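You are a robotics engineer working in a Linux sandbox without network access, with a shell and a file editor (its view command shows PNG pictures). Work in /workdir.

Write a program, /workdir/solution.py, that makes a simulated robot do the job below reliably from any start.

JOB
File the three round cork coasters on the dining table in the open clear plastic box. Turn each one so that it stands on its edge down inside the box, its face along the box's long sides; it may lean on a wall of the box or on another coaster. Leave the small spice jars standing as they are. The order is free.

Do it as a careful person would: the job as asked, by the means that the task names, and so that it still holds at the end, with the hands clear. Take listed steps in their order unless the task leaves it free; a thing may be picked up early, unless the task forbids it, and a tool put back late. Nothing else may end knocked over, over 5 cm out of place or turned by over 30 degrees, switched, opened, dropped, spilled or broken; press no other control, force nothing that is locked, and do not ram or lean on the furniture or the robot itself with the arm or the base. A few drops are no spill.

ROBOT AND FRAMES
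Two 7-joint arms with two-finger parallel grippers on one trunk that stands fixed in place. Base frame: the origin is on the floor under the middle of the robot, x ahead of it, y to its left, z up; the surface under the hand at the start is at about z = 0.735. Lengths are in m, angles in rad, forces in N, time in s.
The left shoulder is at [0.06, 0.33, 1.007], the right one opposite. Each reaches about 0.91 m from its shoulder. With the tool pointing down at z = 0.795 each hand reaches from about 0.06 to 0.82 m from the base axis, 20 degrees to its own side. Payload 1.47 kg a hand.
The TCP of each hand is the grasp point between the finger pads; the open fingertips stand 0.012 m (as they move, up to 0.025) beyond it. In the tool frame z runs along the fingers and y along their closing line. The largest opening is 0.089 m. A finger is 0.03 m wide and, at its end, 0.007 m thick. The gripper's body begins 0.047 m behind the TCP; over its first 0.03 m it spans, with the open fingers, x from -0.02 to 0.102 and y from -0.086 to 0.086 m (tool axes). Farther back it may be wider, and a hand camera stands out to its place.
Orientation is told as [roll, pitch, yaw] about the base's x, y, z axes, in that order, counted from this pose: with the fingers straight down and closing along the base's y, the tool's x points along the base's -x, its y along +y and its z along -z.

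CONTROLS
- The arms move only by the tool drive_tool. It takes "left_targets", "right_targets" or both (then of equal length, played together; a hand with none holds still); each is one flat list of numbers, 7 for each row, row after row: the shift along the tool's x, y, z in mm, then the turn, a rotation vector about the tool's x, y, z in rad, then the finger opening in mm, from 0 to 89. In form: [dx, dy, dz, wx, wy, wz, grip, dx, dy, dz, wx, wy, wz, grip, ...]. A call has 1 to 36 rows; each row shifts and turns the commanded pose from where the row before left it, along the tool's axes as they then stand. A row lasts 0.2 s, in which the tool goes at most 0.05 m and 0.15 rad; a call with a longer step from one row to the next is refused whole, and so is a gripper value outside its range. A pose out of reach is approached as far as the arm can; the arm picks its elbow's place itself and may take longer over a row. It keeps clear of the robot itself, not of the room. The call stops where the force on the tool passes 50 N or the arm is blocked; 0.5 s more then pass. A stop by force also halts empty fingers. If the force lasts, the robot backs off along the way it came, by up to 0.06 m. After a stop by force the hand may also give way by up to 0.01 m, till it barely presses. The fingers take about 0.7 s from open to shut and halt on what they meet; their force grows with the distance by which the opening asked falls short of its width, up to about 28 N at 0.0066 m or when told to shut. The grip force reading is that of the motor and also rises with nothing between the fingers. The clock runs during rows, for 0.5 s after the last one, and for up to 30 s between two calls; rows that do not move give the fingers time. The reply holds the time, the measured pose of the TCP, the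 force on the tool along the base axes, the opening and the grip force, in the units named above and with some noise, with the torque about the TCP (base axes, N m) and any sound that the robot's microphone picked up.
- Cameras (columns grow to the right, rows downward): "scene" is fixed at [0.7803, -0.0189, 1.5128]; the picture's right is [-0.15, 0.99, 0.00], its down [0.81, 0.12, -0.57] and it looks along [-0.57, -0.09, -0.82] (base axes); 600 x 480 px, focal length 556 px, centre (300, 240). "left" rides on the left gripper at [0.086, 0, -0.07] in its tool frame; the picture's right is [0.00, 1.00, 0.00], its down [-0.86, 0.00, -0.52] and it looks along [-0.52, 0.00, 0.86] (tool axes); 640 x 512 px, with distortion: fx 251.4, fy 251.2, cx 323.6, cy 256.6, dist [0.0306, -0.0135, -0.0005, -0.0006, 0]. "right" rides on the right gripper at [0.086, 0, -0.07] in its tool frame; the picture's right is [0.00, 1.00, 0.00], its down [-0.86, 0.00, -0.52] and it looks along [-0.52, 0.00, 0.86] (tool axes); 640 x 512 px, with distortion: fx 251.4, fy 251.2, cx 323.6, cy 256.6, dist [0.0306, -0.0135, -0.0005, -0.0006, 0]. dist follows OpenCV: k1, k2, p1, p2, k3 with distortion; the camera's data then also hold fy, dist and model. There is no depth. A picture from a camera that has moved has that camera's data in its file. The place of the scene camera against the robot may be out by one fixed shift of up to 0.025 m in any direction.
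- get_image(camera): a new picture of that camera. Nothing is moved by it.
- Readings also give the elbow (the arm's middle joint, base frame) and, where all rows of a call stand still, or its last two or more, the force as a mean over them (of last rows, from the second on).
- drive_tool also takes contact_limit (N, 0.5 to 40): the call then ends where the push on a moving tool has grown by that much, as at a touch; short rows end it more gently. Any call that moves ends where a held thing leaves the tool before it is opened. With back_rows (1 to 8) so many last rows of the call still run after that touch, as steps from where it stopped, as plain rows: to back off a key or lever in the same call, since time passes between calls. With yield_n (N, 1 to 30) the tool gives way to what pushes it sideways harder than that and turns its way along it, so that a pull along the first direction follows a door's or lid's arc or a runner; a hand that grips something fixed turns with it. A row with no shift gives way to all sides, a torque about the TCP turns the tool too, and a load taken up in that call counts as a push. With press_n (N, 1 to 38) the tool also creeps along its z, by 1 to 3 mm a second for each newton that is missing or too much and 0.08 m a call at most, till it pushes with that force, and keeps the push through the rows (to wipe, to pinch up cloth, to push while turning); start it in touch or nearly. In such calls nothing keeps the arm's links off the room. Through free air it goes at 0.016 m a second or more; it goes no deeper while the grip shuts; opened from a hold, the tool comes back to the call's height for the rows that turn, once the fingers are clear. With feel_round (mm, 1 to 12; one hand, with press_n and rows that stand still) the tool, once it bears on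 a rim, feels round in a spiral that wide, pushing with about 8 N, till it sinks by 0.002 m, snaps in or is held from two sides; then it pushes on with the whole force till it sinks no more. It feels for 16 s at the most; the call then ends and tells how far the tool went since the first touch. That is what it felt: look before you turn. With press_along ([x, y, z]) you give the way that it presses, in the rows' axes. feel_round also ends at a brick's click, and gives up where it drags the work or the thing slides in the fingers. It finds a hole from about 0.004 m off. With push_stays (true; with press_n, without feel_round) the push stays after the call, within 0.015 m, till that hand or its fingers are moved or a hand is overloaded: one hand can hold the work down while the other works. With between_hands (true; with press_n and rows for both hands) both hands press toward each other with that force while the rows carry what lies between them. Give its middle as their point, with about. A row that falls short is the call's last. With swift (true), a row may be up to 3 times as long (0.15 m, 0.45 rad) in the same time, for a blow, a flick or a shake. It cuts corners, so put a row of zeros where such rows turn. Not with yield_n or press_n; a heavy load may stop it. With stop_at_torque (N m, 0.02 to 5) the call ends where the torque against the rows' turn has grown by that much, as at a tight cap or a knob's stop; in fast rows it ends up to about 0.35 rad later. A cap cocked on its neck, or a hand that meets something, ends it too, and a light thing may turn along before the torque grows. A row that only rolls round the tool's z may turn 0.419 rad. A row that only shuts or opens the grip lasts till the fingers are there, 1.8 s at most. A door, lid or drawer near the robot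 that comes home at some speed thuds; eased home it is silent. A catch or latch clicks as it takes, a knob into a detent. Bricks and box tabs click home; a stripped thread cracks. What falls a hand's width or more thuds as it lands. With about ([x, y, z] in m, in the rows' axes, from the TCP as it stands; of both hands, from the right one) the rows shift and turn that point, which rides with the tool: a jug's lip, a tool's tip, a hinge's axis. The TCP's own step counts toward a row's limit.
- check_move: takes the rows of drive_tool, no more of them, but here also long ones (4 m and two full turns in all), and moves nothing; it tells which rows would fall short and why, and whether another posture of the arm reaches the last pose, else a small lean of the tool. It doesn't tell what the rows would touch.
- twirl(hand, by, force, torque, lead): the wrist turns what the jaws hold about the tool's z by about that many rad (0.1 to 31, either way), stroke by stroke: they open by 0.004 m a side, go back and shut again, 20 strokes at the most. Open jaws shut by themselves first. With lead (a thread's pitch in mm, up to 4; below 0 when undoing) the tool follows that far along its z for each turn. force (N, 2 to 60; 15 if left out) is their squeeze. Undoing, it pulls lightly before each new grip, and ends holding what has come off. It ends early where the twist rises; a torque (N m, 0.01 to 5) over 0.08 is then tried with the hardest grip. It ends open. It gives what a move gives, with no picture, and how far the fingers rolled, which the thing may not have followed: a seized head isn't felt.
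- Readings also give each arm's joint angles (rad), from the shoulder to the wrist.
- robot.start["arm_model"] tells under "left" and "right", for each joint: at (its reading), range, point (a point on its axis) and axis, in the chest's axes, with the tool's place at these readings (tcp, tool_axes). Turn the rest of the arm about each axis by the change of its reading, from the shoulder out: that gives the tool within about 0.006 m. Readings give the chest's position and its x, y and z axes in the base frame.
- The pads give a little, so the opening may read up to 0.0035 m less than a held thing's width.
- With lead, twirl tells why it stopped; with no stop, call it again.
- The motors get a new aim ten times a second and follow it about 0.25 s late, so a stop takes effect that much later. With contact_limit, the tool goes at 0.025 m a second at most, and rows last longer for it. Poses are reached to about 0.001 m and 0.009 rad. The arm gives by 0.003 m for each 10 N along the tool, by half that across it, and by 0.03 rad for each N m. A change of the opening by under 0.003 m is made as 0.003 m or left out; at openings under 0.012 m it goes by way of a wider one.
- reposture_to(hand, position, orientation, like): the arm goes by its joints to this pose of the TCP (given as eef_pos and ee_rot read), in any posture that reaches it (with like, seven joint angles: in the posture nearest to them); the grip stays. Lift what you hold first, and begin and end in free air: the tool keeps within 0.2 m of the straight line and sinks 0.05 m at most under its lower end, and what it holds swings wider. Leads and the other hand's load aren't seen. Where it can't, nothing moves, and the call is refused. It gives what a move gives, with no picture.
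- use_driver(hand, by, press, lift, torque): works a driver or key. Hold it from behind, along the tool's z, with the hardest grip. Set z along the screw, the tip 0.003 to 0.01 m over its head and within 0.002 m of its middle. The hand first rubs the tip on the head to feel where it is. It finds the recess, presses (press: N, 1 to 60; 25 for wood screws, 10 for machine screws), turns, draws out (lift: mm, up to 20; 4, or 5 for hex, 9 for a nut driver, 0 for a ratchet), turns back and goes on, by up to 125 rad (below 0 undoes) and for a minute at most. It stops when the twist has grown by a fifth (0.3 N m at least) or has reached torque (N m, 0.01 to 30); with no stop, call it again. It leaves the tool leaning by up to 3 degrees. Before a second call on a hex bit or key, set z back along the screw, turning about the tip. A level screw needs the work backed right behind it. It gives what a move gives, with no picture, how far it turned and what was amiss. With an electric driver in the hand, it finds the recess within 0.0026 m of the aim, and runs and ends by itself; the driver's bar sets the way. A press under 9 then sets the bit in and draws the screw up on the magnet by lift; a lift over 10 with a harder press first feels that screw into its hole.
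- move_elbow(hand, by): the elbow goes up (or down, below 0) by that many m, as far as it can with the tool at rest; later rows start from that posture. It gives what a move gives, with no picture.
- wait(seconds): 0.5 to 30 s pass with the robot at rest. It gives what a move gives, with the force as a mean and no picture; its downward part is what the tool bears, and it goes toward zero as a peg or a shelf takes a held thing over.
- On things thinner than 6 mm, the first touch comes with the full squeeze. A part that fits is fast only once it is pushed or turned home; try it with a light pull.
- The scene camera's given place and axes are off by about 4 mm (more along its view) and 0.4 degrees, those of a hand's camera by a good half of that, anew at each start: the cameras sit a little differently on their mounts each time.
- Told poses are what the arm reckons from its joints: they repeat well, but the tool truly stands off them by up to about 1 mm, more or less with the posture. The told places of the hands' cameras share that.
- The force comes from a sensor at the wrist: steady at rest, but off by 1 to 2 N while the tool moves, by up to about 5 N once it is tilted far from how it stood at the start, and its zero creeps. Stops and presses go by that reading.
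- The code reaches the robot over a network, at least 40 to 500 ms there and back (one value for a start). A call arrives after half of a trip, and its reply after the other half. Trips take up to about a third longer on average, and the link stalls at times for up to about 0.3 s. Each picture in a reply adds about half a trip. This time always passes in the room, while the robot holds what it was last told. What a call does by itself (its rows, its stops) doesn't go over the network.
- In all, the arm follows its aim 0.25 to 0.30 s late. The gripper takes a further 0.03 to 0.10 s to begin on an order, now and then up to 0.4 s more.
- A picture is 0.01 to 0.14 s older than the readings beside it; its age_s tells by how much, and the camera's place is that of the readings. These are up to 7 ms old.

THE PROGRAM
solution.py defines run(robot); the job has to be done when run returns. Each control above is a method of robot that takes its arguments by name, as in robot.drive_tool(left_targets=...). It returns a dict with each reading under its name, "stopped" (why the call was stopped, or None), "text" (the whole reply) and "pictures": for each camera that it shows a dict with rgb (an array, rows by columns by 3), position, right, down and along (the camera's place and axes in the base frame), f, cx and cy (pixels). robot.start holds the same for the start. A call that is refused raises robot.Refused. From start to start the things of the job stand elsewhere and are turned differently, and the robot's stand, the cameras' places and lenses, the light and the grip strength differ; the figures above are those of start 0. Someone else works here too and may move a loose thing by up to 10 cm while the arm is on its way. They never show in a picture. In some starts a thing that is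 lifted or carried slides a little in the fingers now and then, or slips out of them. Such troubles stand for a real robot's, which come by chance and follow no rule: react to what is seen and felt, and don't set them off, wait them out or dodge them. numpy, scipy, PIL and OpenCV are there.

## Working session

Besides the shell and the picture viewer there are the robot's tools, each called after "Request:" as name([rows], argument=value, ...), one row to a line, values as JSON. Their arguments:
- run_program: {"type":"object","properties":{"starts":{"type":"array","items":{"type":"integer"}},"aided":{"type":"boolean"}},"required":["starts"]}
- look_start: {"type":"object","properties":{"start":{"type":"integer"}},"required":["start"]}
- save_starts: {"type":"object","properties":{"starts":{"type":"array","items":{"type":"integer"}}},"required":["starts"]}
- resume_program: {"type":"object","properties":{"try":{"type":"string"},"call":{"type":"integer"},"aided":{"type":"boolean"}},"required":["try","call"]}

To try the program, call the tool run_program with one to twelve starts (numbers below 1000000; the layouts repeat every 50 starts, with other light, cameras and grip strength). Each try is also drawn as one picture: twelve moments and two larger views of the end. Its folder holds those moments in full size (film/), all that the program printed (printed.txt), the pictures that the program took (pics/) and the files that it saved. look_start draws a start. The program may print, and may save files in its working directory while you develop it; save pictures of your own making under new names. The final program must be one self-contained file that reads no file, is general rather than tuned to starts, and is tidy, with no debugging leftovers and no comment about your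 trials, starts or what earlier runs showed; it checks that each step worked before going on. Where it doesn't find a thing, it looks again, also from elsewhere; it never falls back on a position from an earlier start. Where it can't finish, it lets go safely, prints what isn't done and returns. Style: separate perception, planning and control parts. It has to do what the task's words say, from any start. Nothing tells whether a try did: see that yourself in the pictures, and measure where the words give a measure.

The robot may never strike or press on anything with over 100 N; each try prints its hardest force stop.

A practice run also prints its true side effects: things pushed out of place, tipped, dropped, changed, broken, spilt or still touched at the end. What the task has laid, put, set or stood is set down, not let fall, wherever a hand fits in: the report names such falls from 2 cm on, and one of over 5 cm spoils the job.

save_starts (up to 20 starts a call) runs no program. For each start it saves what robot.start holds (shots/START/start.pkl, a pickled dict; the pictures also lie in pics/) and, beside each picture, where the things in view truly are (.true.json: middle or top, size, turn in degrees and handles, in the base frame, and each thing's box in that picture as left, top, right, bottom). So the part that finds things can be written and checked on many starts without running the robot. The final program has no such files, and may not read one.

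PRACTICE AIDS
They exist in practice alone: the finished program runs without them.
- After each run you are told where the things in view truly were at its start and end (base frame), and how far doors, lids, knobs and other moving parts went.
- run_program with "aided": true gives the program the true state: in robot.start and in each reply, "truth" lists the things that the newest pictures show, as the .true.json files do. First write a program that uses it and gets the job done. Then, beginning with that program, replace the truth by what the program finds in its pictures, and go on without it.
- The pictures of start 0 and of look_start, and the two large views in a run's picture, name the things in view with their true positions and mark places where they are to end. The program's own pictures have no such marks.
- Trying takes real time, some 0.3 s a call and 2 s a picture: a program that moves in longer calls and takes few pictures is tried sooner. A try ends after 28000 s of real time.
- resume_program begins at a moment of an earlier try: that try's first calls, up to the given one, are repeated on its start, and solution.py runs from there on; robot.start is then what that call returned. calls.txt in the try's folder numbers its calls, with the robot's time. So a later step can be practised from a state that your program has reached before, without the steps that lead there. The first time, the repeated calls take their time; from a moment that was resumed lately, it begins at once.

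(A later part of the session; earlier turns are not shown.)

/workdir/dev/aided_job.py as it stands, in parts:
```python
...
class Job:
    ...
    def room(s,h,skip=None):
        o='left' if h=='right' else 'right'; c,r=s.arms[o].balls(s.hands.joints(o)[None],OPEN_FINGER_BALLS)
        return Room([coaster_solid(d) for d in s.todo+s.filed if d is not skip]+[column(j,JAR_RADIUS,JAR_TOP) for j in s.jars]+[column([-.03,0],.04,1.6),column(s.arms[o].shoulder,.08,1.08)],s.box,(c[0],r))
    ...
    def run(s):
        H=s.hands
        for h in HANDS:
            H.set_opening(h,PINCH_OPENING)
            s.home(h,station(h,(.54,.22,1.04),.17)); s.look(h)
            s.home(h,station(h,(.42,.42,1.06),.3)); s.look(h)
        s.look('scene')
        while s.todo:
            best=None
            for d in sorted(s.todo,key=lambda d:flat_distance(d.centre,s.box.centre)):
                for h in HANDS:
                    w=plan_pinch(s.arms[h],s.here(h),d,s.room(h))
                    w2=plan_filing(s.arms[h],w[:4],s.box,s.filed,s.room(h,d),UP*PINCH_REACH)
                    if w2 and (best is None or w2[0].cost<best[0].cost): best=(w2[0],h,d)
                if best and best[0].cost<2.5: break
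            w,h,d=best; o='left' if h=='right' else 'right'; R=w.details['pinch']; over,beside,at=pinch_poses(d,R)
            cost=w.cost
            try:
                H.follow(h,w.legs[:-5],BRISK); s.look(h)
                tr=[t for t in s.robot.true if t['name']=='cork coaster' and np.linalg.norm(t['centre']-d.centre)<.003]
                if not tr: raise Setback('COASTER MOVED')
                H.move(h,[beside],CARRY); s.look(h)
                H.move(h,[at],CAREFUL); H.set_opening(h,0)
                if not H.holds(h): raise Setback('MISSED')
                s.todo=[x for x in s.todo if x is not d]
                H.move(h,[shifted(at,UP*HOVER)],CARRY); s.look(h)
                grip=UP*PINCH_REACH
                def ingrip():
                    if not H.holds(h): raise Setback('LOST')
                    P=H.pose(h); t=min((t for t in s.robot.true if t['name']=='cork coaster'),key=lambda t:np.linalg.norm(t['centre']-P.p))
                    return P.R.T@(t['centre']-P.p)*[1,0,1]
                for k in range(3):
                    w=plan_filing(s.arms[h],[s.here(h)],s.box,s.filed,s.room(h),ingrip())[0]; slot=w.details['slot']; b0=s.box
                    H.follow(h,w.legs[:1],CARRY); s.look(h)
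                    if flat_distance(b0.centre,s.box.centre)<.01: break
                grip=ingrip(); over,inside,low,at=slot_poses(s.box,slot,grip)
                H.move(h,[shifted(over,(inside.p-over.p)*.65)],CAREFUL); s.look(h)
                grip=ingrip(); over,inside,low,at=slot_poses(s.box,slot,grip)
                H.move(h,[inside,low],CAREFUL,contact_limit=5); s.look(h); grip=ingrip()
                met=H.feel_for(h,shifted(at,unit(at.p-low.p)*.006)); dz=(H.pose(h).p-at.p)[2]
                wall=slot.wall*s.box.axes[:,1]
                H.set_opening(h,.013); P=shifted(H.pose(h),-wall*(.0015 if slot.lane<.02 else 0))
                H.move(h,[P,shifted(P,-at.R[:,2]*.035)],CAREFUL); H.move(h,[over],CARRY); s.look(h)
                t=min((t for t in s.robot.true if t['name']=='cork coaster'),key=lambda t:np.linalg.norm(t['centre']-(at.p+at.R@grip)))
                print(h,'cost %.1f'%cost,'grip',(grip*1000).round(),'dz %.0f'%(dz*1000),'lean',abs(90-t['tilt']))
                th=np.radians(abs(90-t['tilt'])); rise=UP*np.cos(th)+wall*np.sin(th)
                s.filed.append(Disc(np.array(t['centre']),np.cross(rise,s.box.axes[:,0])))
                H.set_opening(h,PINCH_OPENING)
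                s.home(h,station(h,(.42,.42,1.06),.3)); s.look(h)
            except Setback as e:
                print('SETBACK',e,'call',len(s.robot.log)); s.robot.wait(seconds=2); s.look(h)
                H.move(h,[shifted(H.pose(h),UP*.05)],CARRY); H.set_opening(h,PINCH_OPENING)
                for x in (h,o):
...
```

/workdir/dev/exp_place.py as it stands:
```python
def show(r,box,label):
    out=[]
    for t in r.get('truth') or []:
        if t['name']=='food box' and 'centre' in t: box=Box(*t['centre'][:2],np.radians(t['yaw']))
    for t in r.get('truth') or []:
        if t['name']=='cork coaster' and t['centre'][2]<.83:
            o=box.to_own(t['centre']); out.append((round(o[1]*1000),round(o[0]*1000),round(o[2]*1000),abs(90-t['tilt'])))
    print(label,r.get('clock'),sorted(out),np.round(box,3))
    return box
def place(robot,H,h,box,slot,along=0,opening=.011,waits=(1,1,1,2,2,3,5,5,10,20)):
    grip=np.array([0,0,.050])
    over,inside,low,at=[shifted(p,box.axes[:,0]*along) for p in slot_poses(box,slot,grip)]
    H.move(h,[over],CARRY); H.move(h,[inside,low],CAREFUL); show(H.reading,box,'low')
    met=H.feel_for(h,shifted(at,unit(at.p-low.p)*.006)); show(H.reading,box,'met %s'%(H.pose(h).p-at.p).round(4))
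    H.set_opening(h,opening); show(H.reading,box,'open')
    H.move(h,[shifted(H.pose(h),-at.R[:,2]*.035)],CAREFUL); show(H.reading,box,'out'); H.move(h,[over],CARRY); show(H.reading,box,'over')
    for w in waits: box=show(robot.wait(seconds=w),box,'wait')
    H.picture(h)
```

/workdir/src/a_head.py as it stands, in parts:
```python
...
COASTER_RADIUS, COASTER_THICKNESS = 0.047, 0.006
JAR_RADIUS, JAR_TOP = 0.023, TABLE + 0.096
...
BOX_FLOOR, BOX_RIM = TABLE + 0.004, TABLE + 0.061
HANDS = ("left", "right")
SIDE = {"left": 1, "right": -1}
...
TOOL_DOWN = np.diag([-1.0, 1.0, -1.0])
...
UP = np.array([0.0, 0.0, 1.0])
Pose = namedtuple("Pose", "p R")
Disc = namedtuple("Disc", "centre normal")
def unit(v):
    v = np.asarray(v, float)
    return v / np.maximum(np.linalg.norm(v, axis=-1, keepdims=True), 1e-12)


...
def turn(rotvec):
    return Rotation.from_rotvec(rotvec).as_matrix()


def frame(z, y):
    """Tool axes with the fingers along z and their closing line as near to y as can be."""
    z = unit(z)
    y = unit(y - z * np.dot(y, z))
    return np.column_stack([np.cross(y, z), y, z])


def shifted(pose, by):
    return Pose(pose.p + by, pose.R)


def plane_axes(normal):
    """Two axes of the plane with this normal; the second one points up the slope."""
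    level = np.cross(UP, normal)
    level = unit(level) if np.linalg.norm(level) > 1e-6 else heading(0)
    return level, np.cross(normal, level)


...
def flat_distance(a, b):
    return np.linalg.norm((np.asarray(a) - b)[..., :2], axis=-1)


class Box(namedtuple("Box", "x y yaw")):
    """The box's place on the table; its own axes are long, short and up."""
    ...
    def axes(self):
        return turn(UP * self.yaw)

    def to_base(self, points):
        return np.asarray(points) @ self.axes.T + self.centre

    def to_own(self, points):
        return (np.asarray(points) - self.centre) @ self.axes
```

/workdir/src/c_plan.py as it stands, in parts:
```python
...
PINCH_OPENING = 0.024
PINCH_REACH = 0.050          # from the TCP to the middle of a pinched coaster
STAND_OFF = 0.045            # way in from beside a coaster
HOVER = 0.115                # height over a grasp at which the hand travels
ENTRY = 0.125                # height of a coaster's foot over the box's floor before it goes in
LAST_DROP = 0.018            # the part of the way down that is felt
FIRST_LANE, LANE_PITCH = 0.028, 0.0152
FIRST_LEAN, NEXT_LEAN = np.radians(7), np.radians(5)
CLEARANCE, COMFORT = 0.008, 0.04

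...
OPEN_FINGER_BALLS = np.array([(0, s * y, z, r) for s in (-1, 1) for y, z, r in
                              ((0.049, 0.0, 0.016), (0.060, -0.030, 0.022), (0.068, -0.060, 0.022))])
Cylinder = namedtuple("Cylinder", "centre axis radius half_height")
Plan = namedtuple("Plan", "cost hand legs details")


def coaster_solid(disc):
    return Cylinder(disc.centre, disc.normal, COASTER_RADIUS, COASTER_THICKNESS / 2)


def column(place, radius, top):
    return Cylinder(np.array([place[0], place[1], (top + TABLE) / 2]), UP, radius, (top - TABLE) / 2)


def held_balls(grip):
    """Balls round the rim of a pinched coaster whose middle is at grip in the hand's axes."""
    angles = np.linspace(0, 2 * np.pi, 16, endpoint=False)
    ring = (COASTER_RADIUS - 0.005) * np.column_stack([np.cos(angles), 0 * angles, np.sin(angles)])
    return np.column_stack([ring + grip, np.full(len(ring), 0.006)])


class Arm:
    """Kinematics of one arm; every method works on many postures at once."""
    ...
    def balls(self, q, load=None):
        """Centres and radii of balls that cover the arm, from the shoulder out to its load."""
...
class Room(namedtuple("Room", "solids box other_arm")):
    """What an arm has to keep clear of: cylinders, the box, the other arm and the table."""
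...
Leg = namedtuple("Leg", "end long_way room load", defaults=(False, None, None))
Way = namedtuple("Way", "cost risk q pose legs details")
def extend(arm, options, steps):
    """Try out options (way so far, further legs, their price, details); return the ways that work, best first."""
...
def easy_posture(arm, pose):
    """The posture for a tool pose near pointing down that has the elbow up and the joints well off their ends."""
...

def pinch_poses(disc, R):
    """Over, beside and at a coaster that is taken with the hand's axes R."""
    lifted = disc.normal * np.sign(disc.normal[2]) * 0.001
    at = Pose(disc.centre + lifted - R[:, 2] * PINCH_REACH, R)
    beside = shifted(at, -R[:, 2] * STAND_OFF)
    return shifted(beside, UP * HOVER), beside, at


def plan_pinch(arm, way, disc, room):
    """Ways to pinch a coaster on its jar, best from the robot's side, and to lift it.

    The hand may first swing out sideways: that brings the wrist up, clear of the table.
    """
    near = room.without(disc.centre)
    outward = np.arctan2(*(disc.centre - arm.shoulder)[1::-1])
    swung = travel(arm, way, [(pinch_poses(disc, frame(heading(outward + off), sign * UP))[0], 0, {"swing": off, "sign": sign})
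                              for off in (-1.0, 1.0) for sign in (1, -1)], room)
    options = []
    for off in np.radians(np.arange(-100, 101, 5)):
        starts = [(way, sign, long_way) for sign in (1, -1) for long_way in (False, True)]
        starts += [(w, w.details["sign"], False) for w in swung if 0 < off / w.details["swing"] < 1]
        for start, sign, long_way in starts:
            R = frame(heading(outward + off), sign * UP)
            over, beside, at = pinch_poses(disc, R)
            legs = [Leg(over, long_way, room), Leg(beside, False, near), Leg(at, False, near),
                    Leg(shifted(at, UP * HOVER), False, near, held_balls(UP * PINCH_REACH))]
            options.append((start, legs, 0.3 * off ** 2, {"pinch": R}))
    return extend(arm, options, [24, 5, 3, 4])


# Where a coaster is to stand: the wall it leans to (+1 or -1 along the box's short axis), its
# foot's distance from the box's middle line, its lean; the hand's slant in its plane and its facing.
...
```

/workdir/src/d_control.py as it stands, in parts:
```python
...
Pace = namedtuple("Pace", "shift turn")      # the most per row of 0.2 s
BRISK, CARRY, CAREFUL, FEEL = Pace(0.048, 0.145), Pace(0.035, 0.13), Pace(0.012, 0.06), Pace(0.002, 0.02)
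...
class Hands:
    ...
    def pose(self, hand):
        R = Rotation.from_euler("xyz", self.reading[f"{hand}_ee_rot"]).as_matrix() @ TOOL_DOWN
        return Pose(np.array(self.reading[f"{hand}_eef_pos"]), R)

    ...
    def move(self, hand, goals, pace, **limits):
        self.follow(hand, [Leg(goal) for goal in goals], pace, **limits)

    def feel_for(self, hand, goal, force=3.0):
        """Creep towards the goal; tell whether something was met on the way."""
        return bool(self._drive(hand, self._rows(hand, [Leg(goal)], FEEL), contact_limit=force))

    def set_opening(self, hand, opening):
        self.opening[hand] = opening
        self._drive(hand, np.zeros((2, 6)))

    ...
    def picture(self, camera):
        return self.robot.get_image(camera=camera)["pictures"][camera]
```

Request:
resume_program(try="009_start0", call=61, aided=true)

```text
start 0: the program ran to its end; ended at 190 s after 37 calls; force stops 0; side effects: none; picture: runs/012_start0/film.png
truly, at the start (base frame, m): cork coaster middle [0.37, -0.05, 0.834], turned 90.0 degrees; food box top [0.513, -0.037, 0.739], turned -62.0 degrees; cork coaster middle [0.45, 0.13, 0.834], turned 90.0 degrees; cork coaster middle [0.45, -0.25, 0.834], turned 90.0 degrees; spice jar middle [0.45, 0.13, 0.781], turned 90.0 degrees; spice jar middle [0.45, -0.25, 0.781], turned 90.0 degrees; autumn mug middle [0.588, -0.539, 0.788], turned -130.0 degrees; food box middle [0.513, -0.037, 0.765], turned -62.0 degrees; spice jar middle [0.37, -0.05, 0.781], turned 90.0 degrees; plastic box lid middle [0.625, -0.675, 0.988], turned 130.0 degrees; round trivet middle [0.772, -0.189, 0.739], turned 90.0 degrees
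truly, at the end (base frame, m): cork coaster middle [0.514, -0.038, 0.773], turned -165.0 degrees; food box top [0.524, -0.031, 0.739], turned -62.0 degrees; cork coaster middle [0.553, -0.013, 0.785], turned -35.0 degrees; cork coaster middle [0.521, -0.038, 0.775], turned -8.0 degrees; food box middle [0.524, -0.031, 0.765], turned -62.0 degrees; lid middle [0.37, -0.05, 0.823], turned 90.0 degrees; spice jar middle [0.37, -0.05, 0.781], turned 90.0 degrees; lid middle [0.45, 0.13, 0.823], turned 90.0 degrees; lid middle [0.45, -0.25, 0.823], turned 90.0 degrees; spice jar middle [0.45, 0.13, 0.781], turned 90.0 degrees; spice jar middle [0.45, -0.25, 0.781], turned 90.0 degrees; round trivet middle [0.772, -0.189, 0.739], turned 90.0 degrees
, (34, -2, 786, 4)] [ 0.514 -0.036 -1.082]
flush 135.8 [(-11, 2, 773, 45), (-6, 6, 776, 45), (34, -2, 785, 5)] [ 0.514 -0.036 -1.082]
met [ 0.0004  0.0002 -0.0009] 137.8 [(-12, 1, 773, 45), (-6, 5, 776, 45), (35, -3, 785, 4)] [ 0.515 -0.036 -1.082]
open 139.1 [(-12, 1, 773, 45), (-6, 5, 776, 45), (35, -3, 785, 5)] [ 0.515 -0.036 -1.082]
out 140.8 [(-12, 1, 773, 45), (-6, 5, 776, 45), (35, -3, 785, 5)] [ 0.515 -0.036 -1.082]
   wait 142.4 [(-12, 1, 773, 45), (-6, 5, 776, 45), (35, -3, 785, 5)] [ 0.515 -0.036 -1.082]
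   wait 144.1 [(-12, 1, 773, 45), (-6, 5, 776, 45), (35, -3, 785, 5)] [ 0.515 -0.036 -1.082]
   wait 146.7 [(-12, 1, 773, 45), (-6, 5, 776, 45), (35, -3, 785, 5)] [ 0.515 -0.036 -1.082]
   wait 152.3 [(-12, 1, 773, 45), (-6, 5, 776, 45), (35, -3, 785, 5)] [ 0.515 -0.036 -1.082]
above 153.4 [(-12, 1, 773, 45), (-6, 5, 776, 45), (35, -3, 785, 5)] [ 0.515 -0.036 -1.082]
around 154.6 [(-12, 1, 773, 45), (-6, 5, 776, 45), (35, -3, 785, 5)] [ 0.515 -0.036 -1.082]
shut w 0.0 156.1 [(-11, 1, 773, 45), (-5, 5, 776, 45), (35, -3, 785, 5)] [ 0.522 -0.032 -1.082]
flush 157.6 [(-11, 1, 773, 45), (-5, 5, 776, 45), (35, -3, 785, 5)] [ 0.522 -0.032 -1.082]
met [-0.0001 -0.0003 -0.0012] 159.7 [(-11, 1, 773, 45), (-6, 5, 776, 45), (35, -2, 785, 5)] [ 0.524 -0.031 -1.082]
open 160.9 [(-11, 1, 773, 45), (-6, 5, 776, 45), (35, -2, 785, 5)] [ 0.524 -0.031 -1.082]
out 162.6 [(-11, 1, 773, 45), (-6, 5, 776, 45), (35, -2, 785, 5)] [ 0.524 -0.031 -1.082]
   wait 165.2 [(-11, 1, 773, 45), (-6, 5, 776, 45), (35, -2, 785, 5)] [ 0.524 -0.031 -1.082]
   wait 170.8 [(-11, 1, 773, 45), (-6, 5, 776, 45), (35, -2, 785, 5)] [ 0.524 -0.031 -1.082]
above 171.9 [(-11, 1, 773, 45), (-6, 5, 776, 45), (35, -2, 785, 5)] [ 0.524 -0.031 -1.082]
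around 173.0 [(-11, 1, 773, 45), (-6, 5, 776, 45), (35, -2, 785, 5)] [ 0.524 -0.031 -1.082]
shut w 0.0 174.5 [(-11, 1, 773, 45), (-6, 5, 776, 45), (35, -2, 785, 5)] [ 0.524 -0.031 -1.082]
flush 176.0 [(-11, 1, 773, 45), (-6, 5, 776, 45), (35, -2, 785, 5)] [ 0.524 -0.031 -1.082]
met [ 0.0003 -0.0001 -0.001 ] 178.1 [(-11, 2, 773, 45), (-6, 5, 776, 45), (35, -2, 785, 5)] [ 0.525 -0.03  -1.082]
open 179.4 [(-12, 1, 773, 45), (-6, 5, 775, 44), (34, -2, 785, 5)] [ 0.524 -0.031 -1.082]
out 181.0 [(-12, 1, 773, 45), (-6, 5, 775, 44), (34, -2, 785, 5)] [ 0.524 -0.031 -1.082]
   wait 183.7 [(-12, 1, 773, 45), (-6, 5, 775, 44), (34, -2, 785, 5)] [ 0.524 -0.031 -1.082]
   wait 189.3 [(-12, 1, 773, 45), (-6, 5, 775, 44), (34, -2, 785, 5)] [ 0.524 -0.031 -1.082]
```

```bash
cd /workdir && head -12 runs/012_start0/printed.txt
```

```text
w 118.6 [(-34, 1, 785, 8), (33, -3, 785, 9)] [ 0.513 -0.037 -1.082]
met 125.0 [(-34, 1, 785, 8), (-12, -1, 786, 5), (33, -3, 785, 9)] [ 0.513 -0.037 -1.082]
open w 0.0127 126.3 [(-34, 1, 785, 9), (-13, 5, 785, 6), (34, -2, 785, 9)] [ 0.512 -0.037 -1.082]
out 127.4 [(-28, 1, 781, 28), (-21, 6, 781, 28), (34, -2, 785, 9)] [ 0.512 -0.037 -1.082]
   wait 128.5 [(-23, 1, 779, 33), (-17, 6, 779, 33), (34, -2, 785, 9)] [ 0.512 -0.037 -1.082]
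above 129.6 [(-20, 2, 777, 38), (-13, 5, 777, 38), (34, -2, 785, 9)] [ 0.512 -0.037 -1.082]
around 130.7 [(-17, 1, 775, 41), (-10, 5, 775, 41), (34, -2, 785, 9)] [ 0.512 -0.037 -1.082]
shut w 0.0 134.3 [(-11, 2, 773, 45), (-6, 5, 776, 45), (34, -2, 786, 4)] [ 0.514 -0.036 -1.082]
flush 135.8 [(-11, 2, 773, 45), (-6, 6, 776, 45), (34, -2, 785, 5)] [ 0.514 -0.036 -1.082]
met [ 0.0004  0.0002 -0.0009] 137.8 [(-12, 1, 773, 45), (-6, 5, 776, 45), (35, -3, 785, 4)] [ 0.515 -0.036 -1.082]
open 139.1 [(-12, 1, 773, 45), (-6, 5, 776, 45), (35, -3, 785, 5)] [ 0.515 -0.036 -1.082]
out 140.8 [(-12, 1, 773, 45), (-6, 5, 776, 45), (35, -3, 785, 5)] [ 0.515 -0.036 -1.082]
```

```bash
cd /workdir && cp src/c_plan.py dev/c_plan_v1.py && python - <<'E'
s=open('src/c_plan.py').read()
s=s.replace('''PINCH_REACH = 0.050          # from the TCP to the middle of a pinched coaster
''','''FINGER_TIP, FINGER_WIDTH = 0.025, 0.030
# The middle of a pinched coaster in the hand's axes. One that is to stand against another is taken
# by its shoulder, so that the fingers stay outside the other's outline and cannot tip it.
MIDDLE_GRIP, SHOULDER_GRIP = np.array([0.0, 0.0, 0.050]), np.array([0.031, 0.0, 0.046])
''')
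s=s.replace('''FIRST_LANE, LANE_PITCH = 0.028, 0.0152
FIRST_LEAN, NEXT_LEAN = np.radians(7), np.radians(5)
''','''WALL_LANE, WALL_LEAN = 0.028, np.radians(7)
LANE_PITCH = COASTER_THICKNESS + 0.001
WALL_SHIFT, NEXT_SHIFT = 0.011, 0.016        # stagger along the box
''')
s=s.replace('Plan = namedtuple("Plan", "cost hand legs details")\n','')
s=s.replace('def pinch_poses(disc, R):','def pinch_poses(disc, R, grip):').replace("Pose(disc.centre + lifted - R[:, 2] * PINCH_REACH, R)","Pose(disc.centre + lifted - R @ grip, R)")
s=s.replace('def plan_pinch(arm, way, disc, room):','def plan_pinch(arm, way, disc, room, grip):').replace("sign * UP))[0], 0,","sign * UP), grip)[0], 0,").replace("pinch_poses(disc, R)\n","pinch_poses(disc, R, grip)\n").replace("held_balls(UP * PINCH_REACH)","held_balls(grip)")
a=s.index("# Where a coaster is to stand")
s=s[:a]+'''# Where a coaster is to stand: the wall it leans to (+1 or -1 along the box's short axis), its foot's
# place along the box and from the box's middle line, its lean; the hand's slant in its plane and its facing.
Slot = namedtuple("Slot", "wall along lane lean slant facing")


def slot_poses(box, slot, grip):
    """Hand poses over the box, inside its rim, just over its floor and at the floor."""
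    wall = slot.wall * box.axes[:, 1]
    rise = UP * np.cos(slot.lean) + wall * np.sin(slot.lean)
    normal = np.cross(rise, box.axes[:, 0])
    R = frame(turn(normal * slot.slant) @ -rise, slot.facing * normal)
    foot = box.to_base([slot.along, slot.wall * slot.lane, BOX_FLOOR])
    at = Pose(foot + rise * COASTER_RADIUS - R @ grip, R)
    inward = -wall * 0.010
    return (shifted(at, rise * ENTRY + inward), shifted(at, rise * 0.04 + inward),
            shifted(at, rise * LAST_DROP + inward * 0.3), at)


def free_places(box, filed):
    """For each long wall: where the next coaster stands there (along, lane, lean) and those that it would lean on."""
    places = {wall: (wall * WALL_SHIFT, WALL_LANE, WALL_LEAN, []) for wall in (1, -1)}
    for disc in filed:
        centre, rise = box.to_own(disc.centre), plane_axes(disc.normal)[1] @ box.axes
        wall = 1 if rise[1] > 0 else -1
        lane = wall * (centre[1] - rise[1] * COASTER_RADIUS) - LANE_PITCH
        lean = max(np.arcsin(abs(rise[1])) - np.radians(2), np.radians(5.5))
        _, last_lane, _, behind = places[wall]
        places[wall] = (-wall * NEXT_SHIFT, min(last_lane, lane), lean, behind + [disc])
    return places


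def release_height(at, behind):
    """How far short of this pose the hand has to stop for its fingers to stay outside these coasters' outlines."""
    tips = at.p + np.linspace(-1, 1, 7)[:, None] * at.R[:, 0] * FINGER_WIDTH / 2 + at.R[:, 2] * FINGER_TIP
    height = 0.0
    for disc in behind:
        across, up = np.array(plane_axes(disc.normal)) @ (tips - disc.centre).T
        outline = np.sqrt(np.maximum((COASTER_RADIUS + 0.002) ** 2 - across ** 2, 0))
        height = max(height, np.max(outline - up))
    return height


def plan_filing(arm, ways, box, filed, room, grip):
    """Ways on from these ways that stand the pinched coaster in the box."""
    load = held_balls(grip)
    outside = room._replace(box=None, solids=[s for s in room.solids if not any(s.centre is d.centre for d in filed)])
    options = []
    for (wall, (along, lane, lean, behind)), slant, facing in itertools.product(
            free_places(box, filed).items(), np.radians([0, -12, 12, -24, 24]), (1, -1)):
        slot = Slot(wall, along, lane, lean, slant, facing)
        over, _, _, at = slot_poses(box, slot, grip)
        price = 5 * len(behind) + 2 * slant ** 2 + (release_height(at, behind) / 0.012) ** 2
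        for way, long_way in itertools.product(ways, (False, True)):
            legs = [Leg(over, long_way, room, load), Leg(shifted(at, UP * 0.002), False, outside, load)]
            options.append((way, legs, price, {"slot": slot, "behind": behind}))
    return extend(arm, options, [24, 5])
'''
open('src/c_plan.py','w').write(s)
s=open('dev/aided_job.py').read()
s=s.replace("            best=None\n","            best=None; G=SHOULDER_GRIP if len(s.filed)>=2 else MIDDLE_GRIP\n").replace("d,s.room(h))\n","d,s.room(h),G)\n").replace("s.room(h,d),UP*PINCH_REACH)","s.room(h,d),G)").replace("pinch_poses(d,R)","pinch_poses(d,R,G)").replace("grip=UP*PINCH_REACH","grip=G").replace("best[0].cost<2.5","best[0].cost<2.5+5*(len(s.filed)>=2)")
s=s.replace("met=H.feel_for(h,shifted(at,unit(at.p-low.p)*.006));","rh=release_height(at,w.details['behind']); met=H.feel_for(h,shifted(at,at.R@[0,0,0]+unit(at.p-low.p)*(.004 if rh==0 else -rh)));")
s=s.replace("P=shifted(H.pose(h),-wall*(.0015 if slot.lane<.02 else 0))","P=H.pose(h)").replace("H.move(h,[P,shifted(P,-at.R[:,2]*.035)],CAREFUL)","H.move(h,[shifted(P,-at.R[:,2]*.035)],CAREFUL)")
s=s.replace("'dz %.0f'%(dz*1000),","'dz %.0f rh %.0f'%(dz*1000,rh*1000),'along %.0f'%(s.box.to_own(t['centre'])[0]*1000),")
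open('dev/aided_job.py','w').write(s)
E
cat src/a_head.py src/c_plan.py src/d_control.py dev/logger.py dev/aided_job.py > solution.py; python -c "import solution"; cat dev/plan_test.py
```

```text
import sys,json,pickle,time
for f in ('a_head','c_plan'): exec(open(f'src/{f}.py').read())
np.set_printoptions(precision=2,suppress=True,linewidth=200)
def park(h): return Pose(np.array([.30,SIDE[h]*.44,1.10]),turn(UP*-SIDE[h]*.7)@TOOL_DOWN)
def survey(h): return Pose(np.array([.52,SIDE[h]*.21,1.06]),turn([0,.17,0])@TOOL_DOWN)
for s in map(int,sys.argv[1:]):
    st=pickle.load(open(f'shots/{s}/start.pkl','rb')); T=json.load(open(f'shots/{s}/pics/000_scene.true.json'))['things']
    arms={h:Arm(st,h) for h in HANDS}; q={h:arms[h].rest for h in HANDS}; pose={h:arms[h].tool for h in HANDS}
    todo=[Disc(np.array(t['centre']),UP) for t in T if t['name']=='cork coaster']; jars=[d.centre for d in todo]
    b=[t for t in T if t['name']=='food box' and 'centre' in t][0]; box=Box(*b['centre'][:2],np.radians(b['yaw'])); filed=[]
    def room(h,skip=None):
        o='left' if h=='right' else 'right'; c,r=arms[o].balls(q[o][None],OPEN_FINGER_BALLS)
        return Room([coaster_solid(d) for d in todo+filed if d is not skip]+[column(j,JAR_RADIUS,JAR_TOP) for j in jars]+[column([-.03,0],.04,1.6),column(arms[o].shoulder,.08,1.08)],box,(c[0],r))
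    def here(h): return Way(0,0,q[h],pose[h],[],{})
    def go(h,p):
        w=travel(arms[h],here(h),[(p,0,{})],room(h))
        if not w: print('  cannot go',h,p.p,q[h]); return
        q[h],pose[h]=w[0].q,w[0].pose
    for h in HANDS: go(h,survey(h))
    for h in HANDS: go(h,park(h))
    print('start',s,np.array(box))
    while todo:
        t0=time.time(); best=None
        for d in sorted(todo,key=lambda d:flat_distance(d.centre,box.centre)):
            for h in HANDS:
                w=plan_pinch(arms[h],here(h),d,room(h))
                w2=plan_filing(arms[h],w[:4],box,filed,room(h,d),UP*PINCH_REACH)
                if w2 and (best is None or w2[0].cost<best[0].cost): best=(w2[0],h,d,len(w),len(w2))
            if best and best[0].cost<2.5: break
        if not best: print('  FAILED'); break
        w,h,d,n1,n2=best; R=w.details['pinch']; sl=w.details['slot']
        print('  ',h,d.centre[:2],'cost %.2f'%w.cost,n1,n2,'az %.0f'%np.degrees(np.arctan2(R[1,2],R[0,2])),'y',R[2,1].round(),np.array(sl),w.q,len(w.legs),'%.1fs'%(time.time()-t0))
        todo=[x for x in todo if x is not d]
        wall=sl.wall*box.axes[:,1]; rise=UP*np.cos(.26)+wall*np.sin(.26)
        filed.append(Disc(box.centre+wall*sl.lane+UP*BOX_FLOOR+rise*.047,np.cross(rise,box.axes[:,0])))
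        over=w.legs[-2].end; Q,_=arms[h].follow(w.q[None],Pose(*[x[None] for x in glide(w.pose,over,5)])); q[h],pose[h]=Q[0,-1],over
        go(h,park(h))
```

Request:
run_program(starts=[5,7,8,10], aided=true)

```text
start 5: the program ran to its end; ended at 153 s after 80 calls; force stops 0; side effects: none; picture: runs/013_start5/film.png
truly, at the start (base frame, m): cork coaster middle [0.37, -0.05, 0.834], turned 90.0 degrees; food box top [0.644, 0.039, 0.739], turned -86.0 degrees; cork coaster middle [0.45, 0.13, 0.834], turned 90.0 degrees; cork coaster middle [0.45, -0.25, 0.834], turned 90.0 degrees; spice jar middle [0.45, 0.13, 0.781], turned 90.0 degrees; spice jar middle [0.45, -0.25, 0.781], turned 90.0 degrees; spice jar middle [0.37, -0.05, 0.781], turned 90.0 degrees; food box middle [0.644, 0.039, 0.765], turned -86.0 degrees; autumn mug middle [0.588, -0.539, 0.788], turned -130.0 degrees
truly, at the end (base frame, m): cork coaster middle [0.677, 0.032, 0.786], turned 64.0 degrees; food box top [0.643, 0.04, 0.739], turned -85.0 degrees; cork coaster middle [0.61, 0.049, 0.785], turned -122.0 degrees; cork coaster middle [0.619, 0.022, 0.785], turned 87.0 degrees; lid middle [0.45, -0.25, 0.823], turned 90.0 degrees; spice jar middle [0.45, -0.25, 0.781], turned 90.0 degrees; plastic box lid middle [0.625, -0.675, 0.988], turned 130.0 degrees; autumn mug middle [0.588, -0.539, 0.788], turned -130.0 degrees; lid middle [0.45, 0.13, 0.823], turned 90.0 degrees; spice jar middle [0.45, 0.13, 0.781], turned 90.0 degrees; plastic tub middle [0.445, -0.76, 0.805], turned 90.0 degrees; lid middle [0.37, -0.05, 0.823], turned 90.0 degrees
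left cost 1.4 grip [-1.  0. 50.] dz -0 rh 0 along -11 lean 8
left cost 2.4 grip [-1.  0. 51.] dz -0 rh 0 along 11 lean 9
right cost 6.6 grip [28.  0. 51.] dz -0 rh 0 along 16 lean 9
FINAL [(33, 9), (-32, 8), (-25, 9)]

start 7: the program ran to its end; ended at 155 s after 80 calls; force stops 0; side effects: none; picture: runs/013_start7/film.png
truly, at the start (base frame, m): cork coaster middle [0.37, -0.05, 0.834], turned 90.0 degrees; food box top [0.554, -0.268, 0.739], turned 94.0 degrees; cork coaster middle [0.45, 0.13, 0.834], turned 90.0 degrees; cork coaster middle [0.45, -0.25, 0.834], turned 90.0 degrees; spice jar middle [0.45, -0.25, 0.781], turned 90.0 degrees; spice jar middle [0.45, 0.13, 0.781], turned 90.0 degrees; food box middle [0.554, -0.268, 0.765], turned 94.0 degrees; spice jar middle [0.37, -0.05, 0.781], turned 90.0 degrees; autumn mug middle [0.588, -0.539, 0.788], turned -130.0 degrees; plastic box lid middle [0.625, -0.675, 0.988], turned 130.0 degrees
truly, at the end (base frame, m): cork coaster middle [0.59, -0.276, 0.785], turned -129.0 degrees; food box top [0.556, -0.268, 0.739], turned 94.0 degrees; cork coaster middle [0.581, -0.249, 0.786], turned 84.0 degrees; cork coaster middle [0.524, -0.257, 0.785], turned -78.0 degrees; lid middle [0.45, -0.25, 0.823], turned 90.0 degrees; spice jar middle [0.45, -0.25, 0.781], turned 90.0 degrees; plastic box lid middle [0.625, -0.675, 0.988], turned 130.0 degrees; autumn mug middle [0.588, -0.539, 0.788], turned -130.0 degrees; food box middle [0.556, -0.268, 0.765], turned 94.0 degrees; lid middle [0.45, 0.13, 0.823], turned 90.0 degrees; spice jar middle [0.45, 0.13, 0.781], turned 90.0 degrees; plastic tub middle [0.445, -0.76, 0.805], turned 90.0 degrees; lid middle [0.37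, -0.05, 0.823], turned 90.0 degrees
right cost 1.4 grip [ 0. -0. 50.] dz 1 rh 0 along 10 lean 7
right cost 2.0 grip [ 1. -0. 51.] dz -0 rh 0 along -10 lean 8
left cost 6.9 grip [29.  0. 51.] dz 5 rh 0 along 17 lean 9
FINAL [(-33, 9), (-26, 9), (31, 6)]

start 8: the program ran to its end; ended at 157 s after 80 calls; force stops 0; side effects: none; picture: runs/013_start8/film.png
truly, at the start (base frame, m): cork coaster middle [0.37, -0.05, 0.834], turned 90.0 degrees; food box top [0.574, 0.135, 0.739], turned -68.0 degrees; cork coaster middle [0.45, 0.13, 0.834], turned 90.0 degrees; cork coaster middle [0.45, -0.25, 0.834], turned 90.0 degrees; spice jar middle [0.45, -0.25, 0.781], turned 90.0 degrees; spice jar middle [0.45, 0.13, 0.781], turned 90.0 degrees; spice jar middle [0.37, -0.05, 0.781], turned 90.0 degrees; food box middle [0.574, 0.135, 0.765], turned -68.0 degrees; round trivet middle [0.772, -0.189, 0.739], turned 90.0 degrees
truly, at the end (base frame, m): cork coaster middle [0.539, 0.133, 0.785], turned -106.0 degrees; food box top [0.573, 0.136, 0.739], turned -67.0 degrees; cork coaster middle [0.608, 0.139, 0.786], turned -53.0 degrees; cork coaster middle [0.554, 0.111, 0.786], turned 106.0 degrees; lid middle [0.45, -0.25, 0.823], turned 90.0 degrees; spice jar middle [0.45, -0.25, 0.781], turned 90.0 degrees; plastic box lid middle [0.625, -0.675, 0.988], turned 130.0 degrees; autumn mug middle [0.588, -0.539, 0.788], turned -130.0 degrees; lid middle [0.45, 0.13, 0.823], turned 90.0 degrees; spice jar middle [0.45, 0.13, 0.781], turned 90.0 degrees; plastic tub middle [0.445, -0.76, 0.805], turned 90.0 degrees; lid middle [0.37, -0.05, 0.823], turned 90.0 degrees; food box middle [0.573, 0.136, 0.765], turned -67.0 degrees
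left cost 1.4 grip [ 4. -0. 56.] dz 0 rh 0 along 9 lean 7
left cost 2.0 grip [ 3.  0. 53.] dz -0 rh 0 along -11 lean 7
right cost 6.6 grip [36. -0. 48.] dz -0 rh 0 along 16 lean 8
FINAL [(-32, 7), (33, 7), (-27, 8)]

start 10: the program ran to its end; ended at 169 s after 81 calls; force stops 0; side effects: none; picture: runs/013_start10/film.png
truly, at the start (base frame, m): cork coaster middle [0.42, -0.05, 0.834], turned 90.0 degrees; food box top [0.646, 0.019, 0.739], turned 137.0 degrees; cork coaster middle [0.5, 0.13, 0.834], turned 90.0 degrees; cork coaster middle [0.5, -0.25, 0.834], turned 90.0 degrees; spice jar middle [0.5, 0.13, 0.781], turned 90.0 degrees; spice jar middle [0.5, -0.25, 0.781], turned 90.0 degrees; spice jar middle [0.42, -0.05, 0.781], turned 90.0 degrees; food box middle [0.646, 0.019, 0.765], turned 137.0 degrees
truly, at the end (base frame, m): cork coaster middle [0.615, 0.001, 0.786], turned 157.0 degrees; food box top [0.645, 0.019, 0.739], turned 137.0 degrees; cork coaster middle [0.673, 0.039, 0.785], turned 1.0 degrees; cork coaster middle [0.636, -0.009, 0.785], turned 130.0 degrees; lid middle [0.5, -0.25, 0.823], turned 90.0 degrees; spice jar middle [0.5, -0.25, 0.781], turned 90.0 degrees; plastic box lid middle [0.675, -0.675, 0.988], turned 130.0 degrees; autumn mug middle [0.638, -0.539, 0.788], turned -130.0 degrees; lid middle [0.5, 0.13, 0.823], turned 90.0 degrees; spice jar middle [0.5, 0.13, 0.781], turned 90.0 degrees; plastic tub middle [0.495, -0.76, 0.805], turned 90.0 degrees; lid middle [0.42, -0.05, 0.823], turned 90.0 degrees
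left cost 1.4 grip [-2. -0. 48.] dz 0 rh 0 along -7 lean 9
left cost 1.5 grip [ 1.  0. 49.] dz 1 rh 0 along 10 lean 7
right cost 6.6 grip [30. -0. 47.] dz 3 rh 3 along -13 lean 8
FINAL [(33, 7), (-33, 9), (26, 8)]
```

```bash
cd /workdir && cat > dev/plan_test.py <<'E'
import sys,json,pickle,time
for f in ('a_head','c_plan'): exec(open(f'src/{f}.py').read())
np.set_printoptions(precision=2,suppress=True,linewidth=200)
def station(hand,place,tilt):
    s=SIDE[hand]
    return Pose(np.array([place[0],s*place[1],place[2]]),turn([-s*tilt,0,0])@turn(-s*UP*np.pi/2)@TOOL_DOWN)
for s in map(int,sys.argv[1:]):
    st=pickle.load(open(f'shots/{s}/start.pkl','rb')); T=json.load(open(f'shots/{s}/pics/000_scene.true.json'))['things']
    arms={h:Arm(st,h) for h in HANDS}; pose={h:station(h,(.42,.42,1.06),.3) for h in HANDS}; q={h:easy_posture(arms[h],pose[h]) for h in HANDS}
    todo=[Disc(np.array(t['centre']),UP) for t in T if t['name']=='cork coaster']; jars=[d.centre for d in todo]
    b=[t for t in T if t['name']=='food box' and 'centre' in t][0]; box=Box(*b['centre'][:2],np.radians(b['yaw'])); filed=[]
    def room(h,skip=None):
        o='left' if h=='right' else 'right'; c,r=arms[o].balls(q[o][None],OPEN_FINGER_BALLS)
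        return Room([coaster_solid(d) for d in todo+filed if d is not skip]+[column(j,JAR_RADIUS,JAR_TOP) for j in jars]+[column([-.03,0],.04,1.6),column(arms[o].shoulder,.08,1.08)],box,(c[0],r))
    def here(h): return Way(0,0,q[h],pose[h],[],{})
    out=f'{s} {np.array(box)}'
    while todo:
        t0=time.time(); best=None; G=SHOULDER_GRIP if len(filed)>=2 else MIDDLE_GRIP; extra=5*(len(filed)>=2); ns=[]
        for d in sorted(todo,key=lambda d:flat_distance(d.centre,box.centre)):
            for h in HANDS:
                w=plan_pinch(arms[h],here(h),d,room(h),G)
                w2=plan_filing(arms[h],w[:4],box,filed,room(h,d),G); ns.append((len(w),len(w2)))
                if w2 and (best is None or w2[0].cost<best[0].cost): best=(w2[0],h,d,len(w),len(w2))
            if best and best[0].cost<2.5+extra: break
        if not best: out+=f' FAILED {ns}'; break
        w,h,d,n1,n2=best; R=w.details['pinch']; sl=w.details['slot']
        out+=' | %s %5.2f c%.1f %d/%d sl%.1f %.0fs'%(h[0],d.centre[1],w.cost-extra,n1,n2,sl.slant,time.time()-t0)
        todo=[x for x in todo if x is not d]
        wall=sl.wall*box.axes[:,1]; rise=UP*np.cos(.14)+wall*np.sin(.14)
        filed.append(Disc(box.to_base([sl.along,sl.wall*sl.lane,BOX_FLOOR])+rise*.047,np.cross(rise,box.axes[:,0])))
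    print(out,flush=True)
E
export OMP_NUM_THREADS=1; python dev/plan_test.py $(seq 0 19) > dev/p1.txt & OMP_NUM_THREADS=1 python dev/plan_test.py $(seq 20 39) > dev/p2.txt; wait; cat dev/p1.txt dev/p2.txt
```

```text
0 [ 0.51 -0.04 -1.08] | l  0.13 c1.4 38/52 sl-0.2 1s | l -0.05 c2.1 3/38 sl0.0 1s | r -0.25 c1.5 34/74 sl0.2 1s
1 [0.68 0.12 2.86] | l  0.18 c1.5 34/24 sl0.0 1s | l  0.00 c2.3 2/12 sl0.0 0s | r -0.20 c10.3 34/6 sl0.2 0s
2 [0.52 0.02 2.71] | l  0.18 c1.4 34/35 sl0.0 1s | l  0.00 c2.3 2/20 sl0.0 0s | r -0.20 c1.6 34/45 sl-0.2 1s
3 [ 0.55  0.21 -1.57] | l  0.23 c1.4 34/78 sl0.0 1s | l  0.05 c2.3 5/78 sl0.2 1s | r -0.15 c1.6 38/24 sl0.2 1s
4 [ 0.51 -0.12 -3.02] | r -0.25 c1.4 34/35 sl0.0 1s | r -0.05 c2.1 5/60 sl0.0 1s | l  0.13 c1.5 38/30 sl0.0 1s
5 [ 0.64  0.04 -1.5 ] | l  0.13 c1.4 38/48 sl-0.2 1s | l -0.05 c2.4 3/30 sl-0.4 1s | r -0.25 c1.6 34/38 sl0.2 1s
6 [0.71 0.02 1.22] | l  0.13 c1.4 42/36 sl0.0 1s | r -0.25 c8.4 39/16 sl-0.4 1s | r -0.05 c-2.9 10/24 sl-0.4 1s
7 [ 0.55 -0.27  1.64] | r -0.25 c1.4 30/72 sl-0.2 1s | r -0.05 c2.0 5/76 sl0.0 1s | l  0.13 c2.0 38/12 sl0.4 1s
8 [ 0.57  0.14 -1.19] | l  0.13 c1.4 32/71 sl0.0 1s | l -0.05 c2.0 3/60 sl0.0 1s | r -0.25 c1.6 34/27 sl0.2 1s
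9 [0.66 0.18 1.2 ] | l  0.18 c1.4 34/40 sl0.0 1s | r -0.20 c8.5 34/16 sl-0.4 1s | r  0.00 c-1.7 1/4 sl-0.4 0s
10 [0.65 0.02 2.39] | l  0.13 c1.4 42/28 sl0.2 1s | l -0.05 c1.5 10/36 sl0.0 1s | r -0.25 c1.6 41/26 sl-0.2 1s
11 [ 0.59  0.12 -2.27] | l  0.18 c1.4 34/77 sl0.0 1s | l  0.00 c2.2 2/39 sl0.0 0s | r -0.20 c1.6 34/24 sl0.2 1s
12 [ 0.51 -0.03  0.07] | r -0.20 c1.4 34/35 sl0.0 1s | r  0.00 c2.1 2/18 sl0.0 0s | l  0.18 c1.5 34/34 sl0.0 1s
13 [0.72 0.16 1.24] | l  0.18 c1.4 42/40 sl0.0 1s | r -0.20 c8.5 38/8 sl-0.4 1s | l  0.00 c11.1 9/39 sl0.4 1s
14 [ 0.63  0.15 -1.41] | l  0.18 c1.4 34/64 sl-0.2 1s | l  0.00 c2.2 2/32 sl-0.2 0s | r -0.20 c1.6 34/20 sl0.2 0s
15 [ 0.77  0.09 -3.  ] | l  0.18 c1.5 42/11 sl0.2 1s | l  0.00 c2.1 7/12 sl0.4 1s | r -0.20 c15.2 42/4 sl0.4 0s
16 [0.62 0.07 2.51] | l  0.18 c1.5 34/40 sl0.0 1s | l  0.00 c2.3 2/24 sl0.0 0s | r -0.20 c1.7 34/24 sl0.0 1s
17 [ 0.51 -0.01  0.14] | r -0.20 c1.4 34/33 sl0.0 1s | r  0.00 c2.1 2/19 sl0.0 0s | l  0.18 c1.5 34/32 sl0.0 1s
18 [0.59 0.09 1.22] | l  0.18 c1.4 34/78 sl0.2 1s | l  0.00 c2.2 2/40 sl0.0 0s | r -0.20 c1.6 34/36 sl-0.2 1s
19 [ 0.61  0.15 -2.29] | l  0.18 c1.4 34/68 sl0.0 1s | l  0.00 c2.2 2/35 sl0.0 0s | r -0.20 c1.6 34/24 sl0.2 1s
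20 [0.6  0.14 3.04] | l  0.18 c1.4 34/31 sl0.0 1s | l  0.00 c2.2 2/20 sl0.0 0s | r -0.20 c7.4 34/8 sl0.0 0s
21 [ 0.55  0.09 -1.66] | l  0.18 c1.4 34/78 sl-0.2 1s | l  0.00 c2.2 2/40 sl0.0 0s | r -0.20 c1.5 34/51 sl0.2 1s
22 [0.71 0.1  1.55] | l  0.18 c1.4 34/40 sl0.2 1s | r -0.20 c8.4 34/16 sl-0.4 1s | r  0.00 c12.0 1/3 sl-0.4 0s
23 [ 0.57 -0.19  1.5 ] | r -0.20 c1.4 32/78 sl0.0 1s | r  0.00 c2.0 2/40 sl0.0 0s | l  0.18 c1.9 34/24 sl0.4 1s
24 [ 0.5  -0.1  -2.43] | r -0.25 c1.4 34/63 sl0.2 1s | r -0.05 c2.2 5/68 sl0.0 1s | l  0.13 c1.5 38/51 sl0.0 1s
25 [ 0.69  0.03 -3.12] | l  0.18 c1.5 34/19 sl0.2 1s | l  0.00 c2.4 3/20 sl0.2 0s | r -0.20 c1.7 34/16 sl0.2 0s
26 [ 0.46 -0.02 -1.5 ] | r -0.20 c1.4 34/40 sl0.2 1s | r  0.00 c2.3 2/22 sl0.4 0s | l  0.18 c1.5 34/58 sl-0.2 1s
27 [ 0.62  0.17 -1.83] | l  0.23 c1.4 38/79 sl0.0 1s | l  0.05 c1.5 10/80 sl0.0 1s | r -0.15 c1.5 42/24 sl0.2 1s
28 [0.53 0.01 1.05] | l  0.18 c1.4 34/76 sl0.2 1s | l  0.00 c2.2 2/40 sl0.0 0s | r -0.20 c1.6 34/48 sl-0.2 1s
29 [ 0.6  -0.02 -0.07] | l -0.05 c1.7 5/23 sl0.0 1s | l  0.13 c1.6 42/24 sl-0.2 1s | r -0.25 c1.6 41/28 sl0.0 1s
30 [0.73 0.15 0.16] | l  0.23 c1.5 34/20 sl-0.2 1s | l  0.05 c2.4 5/32 sl-0.2 1s | r -0.15 c15.2 38/4 sl-0.4 0s
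31 [ 0.61  0.12 -2.65] | l  0.18 c1.4 34/46 sl0.0 1s | l  0.00 c2.2 2/28 sl0.0 0s | r -0.20 c1.7 34/16 sl0.2 0s
32 [0.74 0.14 0.37] | l  0.18 c1.5 34/17 sl0.0 1s | r -0.20 c2.0 34/4 sl-0.4 1s | r  0.00 c3.1 1/2 sl-0.4 0s
33 [0.61 0.1  1.97] | l  0.18 c1.4 34/61 sl0.2 1s | l  0.00 c2.2 2/36 sl0.0 0s | r -0.20 c1.6 34/34 sl-0.2 1s
34 [ 0.72  0.14 -1.66] | l  0.23 c1.4 38/40 sl-0.2 1s | r -0.15 c8.4 42/8 sl0.4 1s | l  0.05 c11.2 8/40 sl-0.4 1s
35 [ 0.67  0.03 -1.5 ] | l  0.13 c1.4 38/40 sl-0.2 1s | r -0.25 c8.4 34/32 sl0.4 1s | l -0.05 c-2.1 1/8 sl-0.4 0s
36 [ 0.51 -0.01  2.16] | r  0.05 c2.5 1/20 sl-0.2 1s | r -0.15 c1.4 38/75 sl0.0 1s | l  0.23 c1.5 34/54 sl0.2 1s
37 [0.62 0.13 2.51] | l  0.13 c1.4 38/40 sl0.2 1s | l -0.05 c2.1 3/36 sl0.0 1s | r -0.25 c1.9 34/12 sl0.0 0s
38 [ 0.58  0.09 -0.98] | l  0.18 c1.4 34/56 sl0.0 1s | l  0.00 c2.3 2/28 sl0.0 0s | r -0.20 c1.6 34/32 sl0.2 1s
39 [ 0.61  0.13 -2.72] | l  0.18 c1.4 34/53 sl0.0 1s | l  0.00 c2.2 2/32 sl0.0 0s | r -0.20 c1.7 34/12 sl0.2 0s
```

```bash
cd /workdir && cat > dev/e.py <<'E'
def run(robot):
    h='left'; H=Hands(robot); H.opening={'left':0,'right':.024}; H.picture(h)
    box=show(robot.wait(seconds=1),Box(.513,-.037,-1.082),'w'); grip=np.array([-.001,0,.050]); wall=box.axes[:,1]
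    for lane,deg,slant,goal in ((.028,0,0,5.3),(.028,-7,0,5.3),(.028,-14,0,5.3),(.026,-7,-.2,5.3),(.028,-7,0,4),(.028,-7,0,3),(.028,-7,0,7),(.028,-7,0,8.5)):
        th=np.radians(deg)
        over,inside,low,at=slot_poses(box,Slot(1,.011,lane,th,slant,1),grip)
        H.move(h,[inside,low],CAREFUL)
        H.feel_for(h,shifted(at,unit(at.p-low.p)*.006)); box=show(H.reading,box,'%s met %s'%((lane,deg,slant,goal),(H.pose(h).p-at.p).round(4)))
        H.set_opening(h,.020); show(H.reading,box,'   open')
        P=H.pose(h); tips=P.p+np.linspace(-1,1,7)[:,None]*P.R[:,0]*.015+P.R[:,2]*.025; hh=tips[:,2].min()-BOX_FLOOR
        push=hh*(np.tan(np.radians(goal))-np.tan(th))+.007
        P=shifted(P,wall*push); H.move(h,[P],Pace(.004,.1)); show(H.reading,box,'   pushed %.3f'%push)
        H.move(h,[shifted(P,UP*.035)],CAREFUL); box=show(robot.wait(seconds=3),box,'   wait')
        t=min((t for t in robot.wait(seconds=.5)['truth'] if t['name']=='cork coaster'),key=lambda t:np.linalg.norm(t['centre']-P.p)); o=box.to_own(t['centre']); l=np.radians(abs(90-t['tilt']))
        if l>.4: return
        over,inside,low,at=slot_poses(box,Slot(1,o[0],o[1]-.047*np.sin(l),l,0,1),UP*.05)
        H.move(h,[shifted(at,-at.R[:,2]*.035),at],CAREFUL)
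        H.set_opening(h,0); H.move(h,[inside],CAREFUL)
        P=H.pose(h); t=min((t for t in H.reading['truth'] if t['name']=='cork coaster'),key=lambda t:np.linalg.norm(t['centre']-P.p))
        grip=P.R.T@(t['centre']-P.p); grip[1]=0
E
cat src/a_head.py src/c_plan.py src/d_control.py dev/exp_place.py dev/e.py > solution.py
```

```text
(no output)
```

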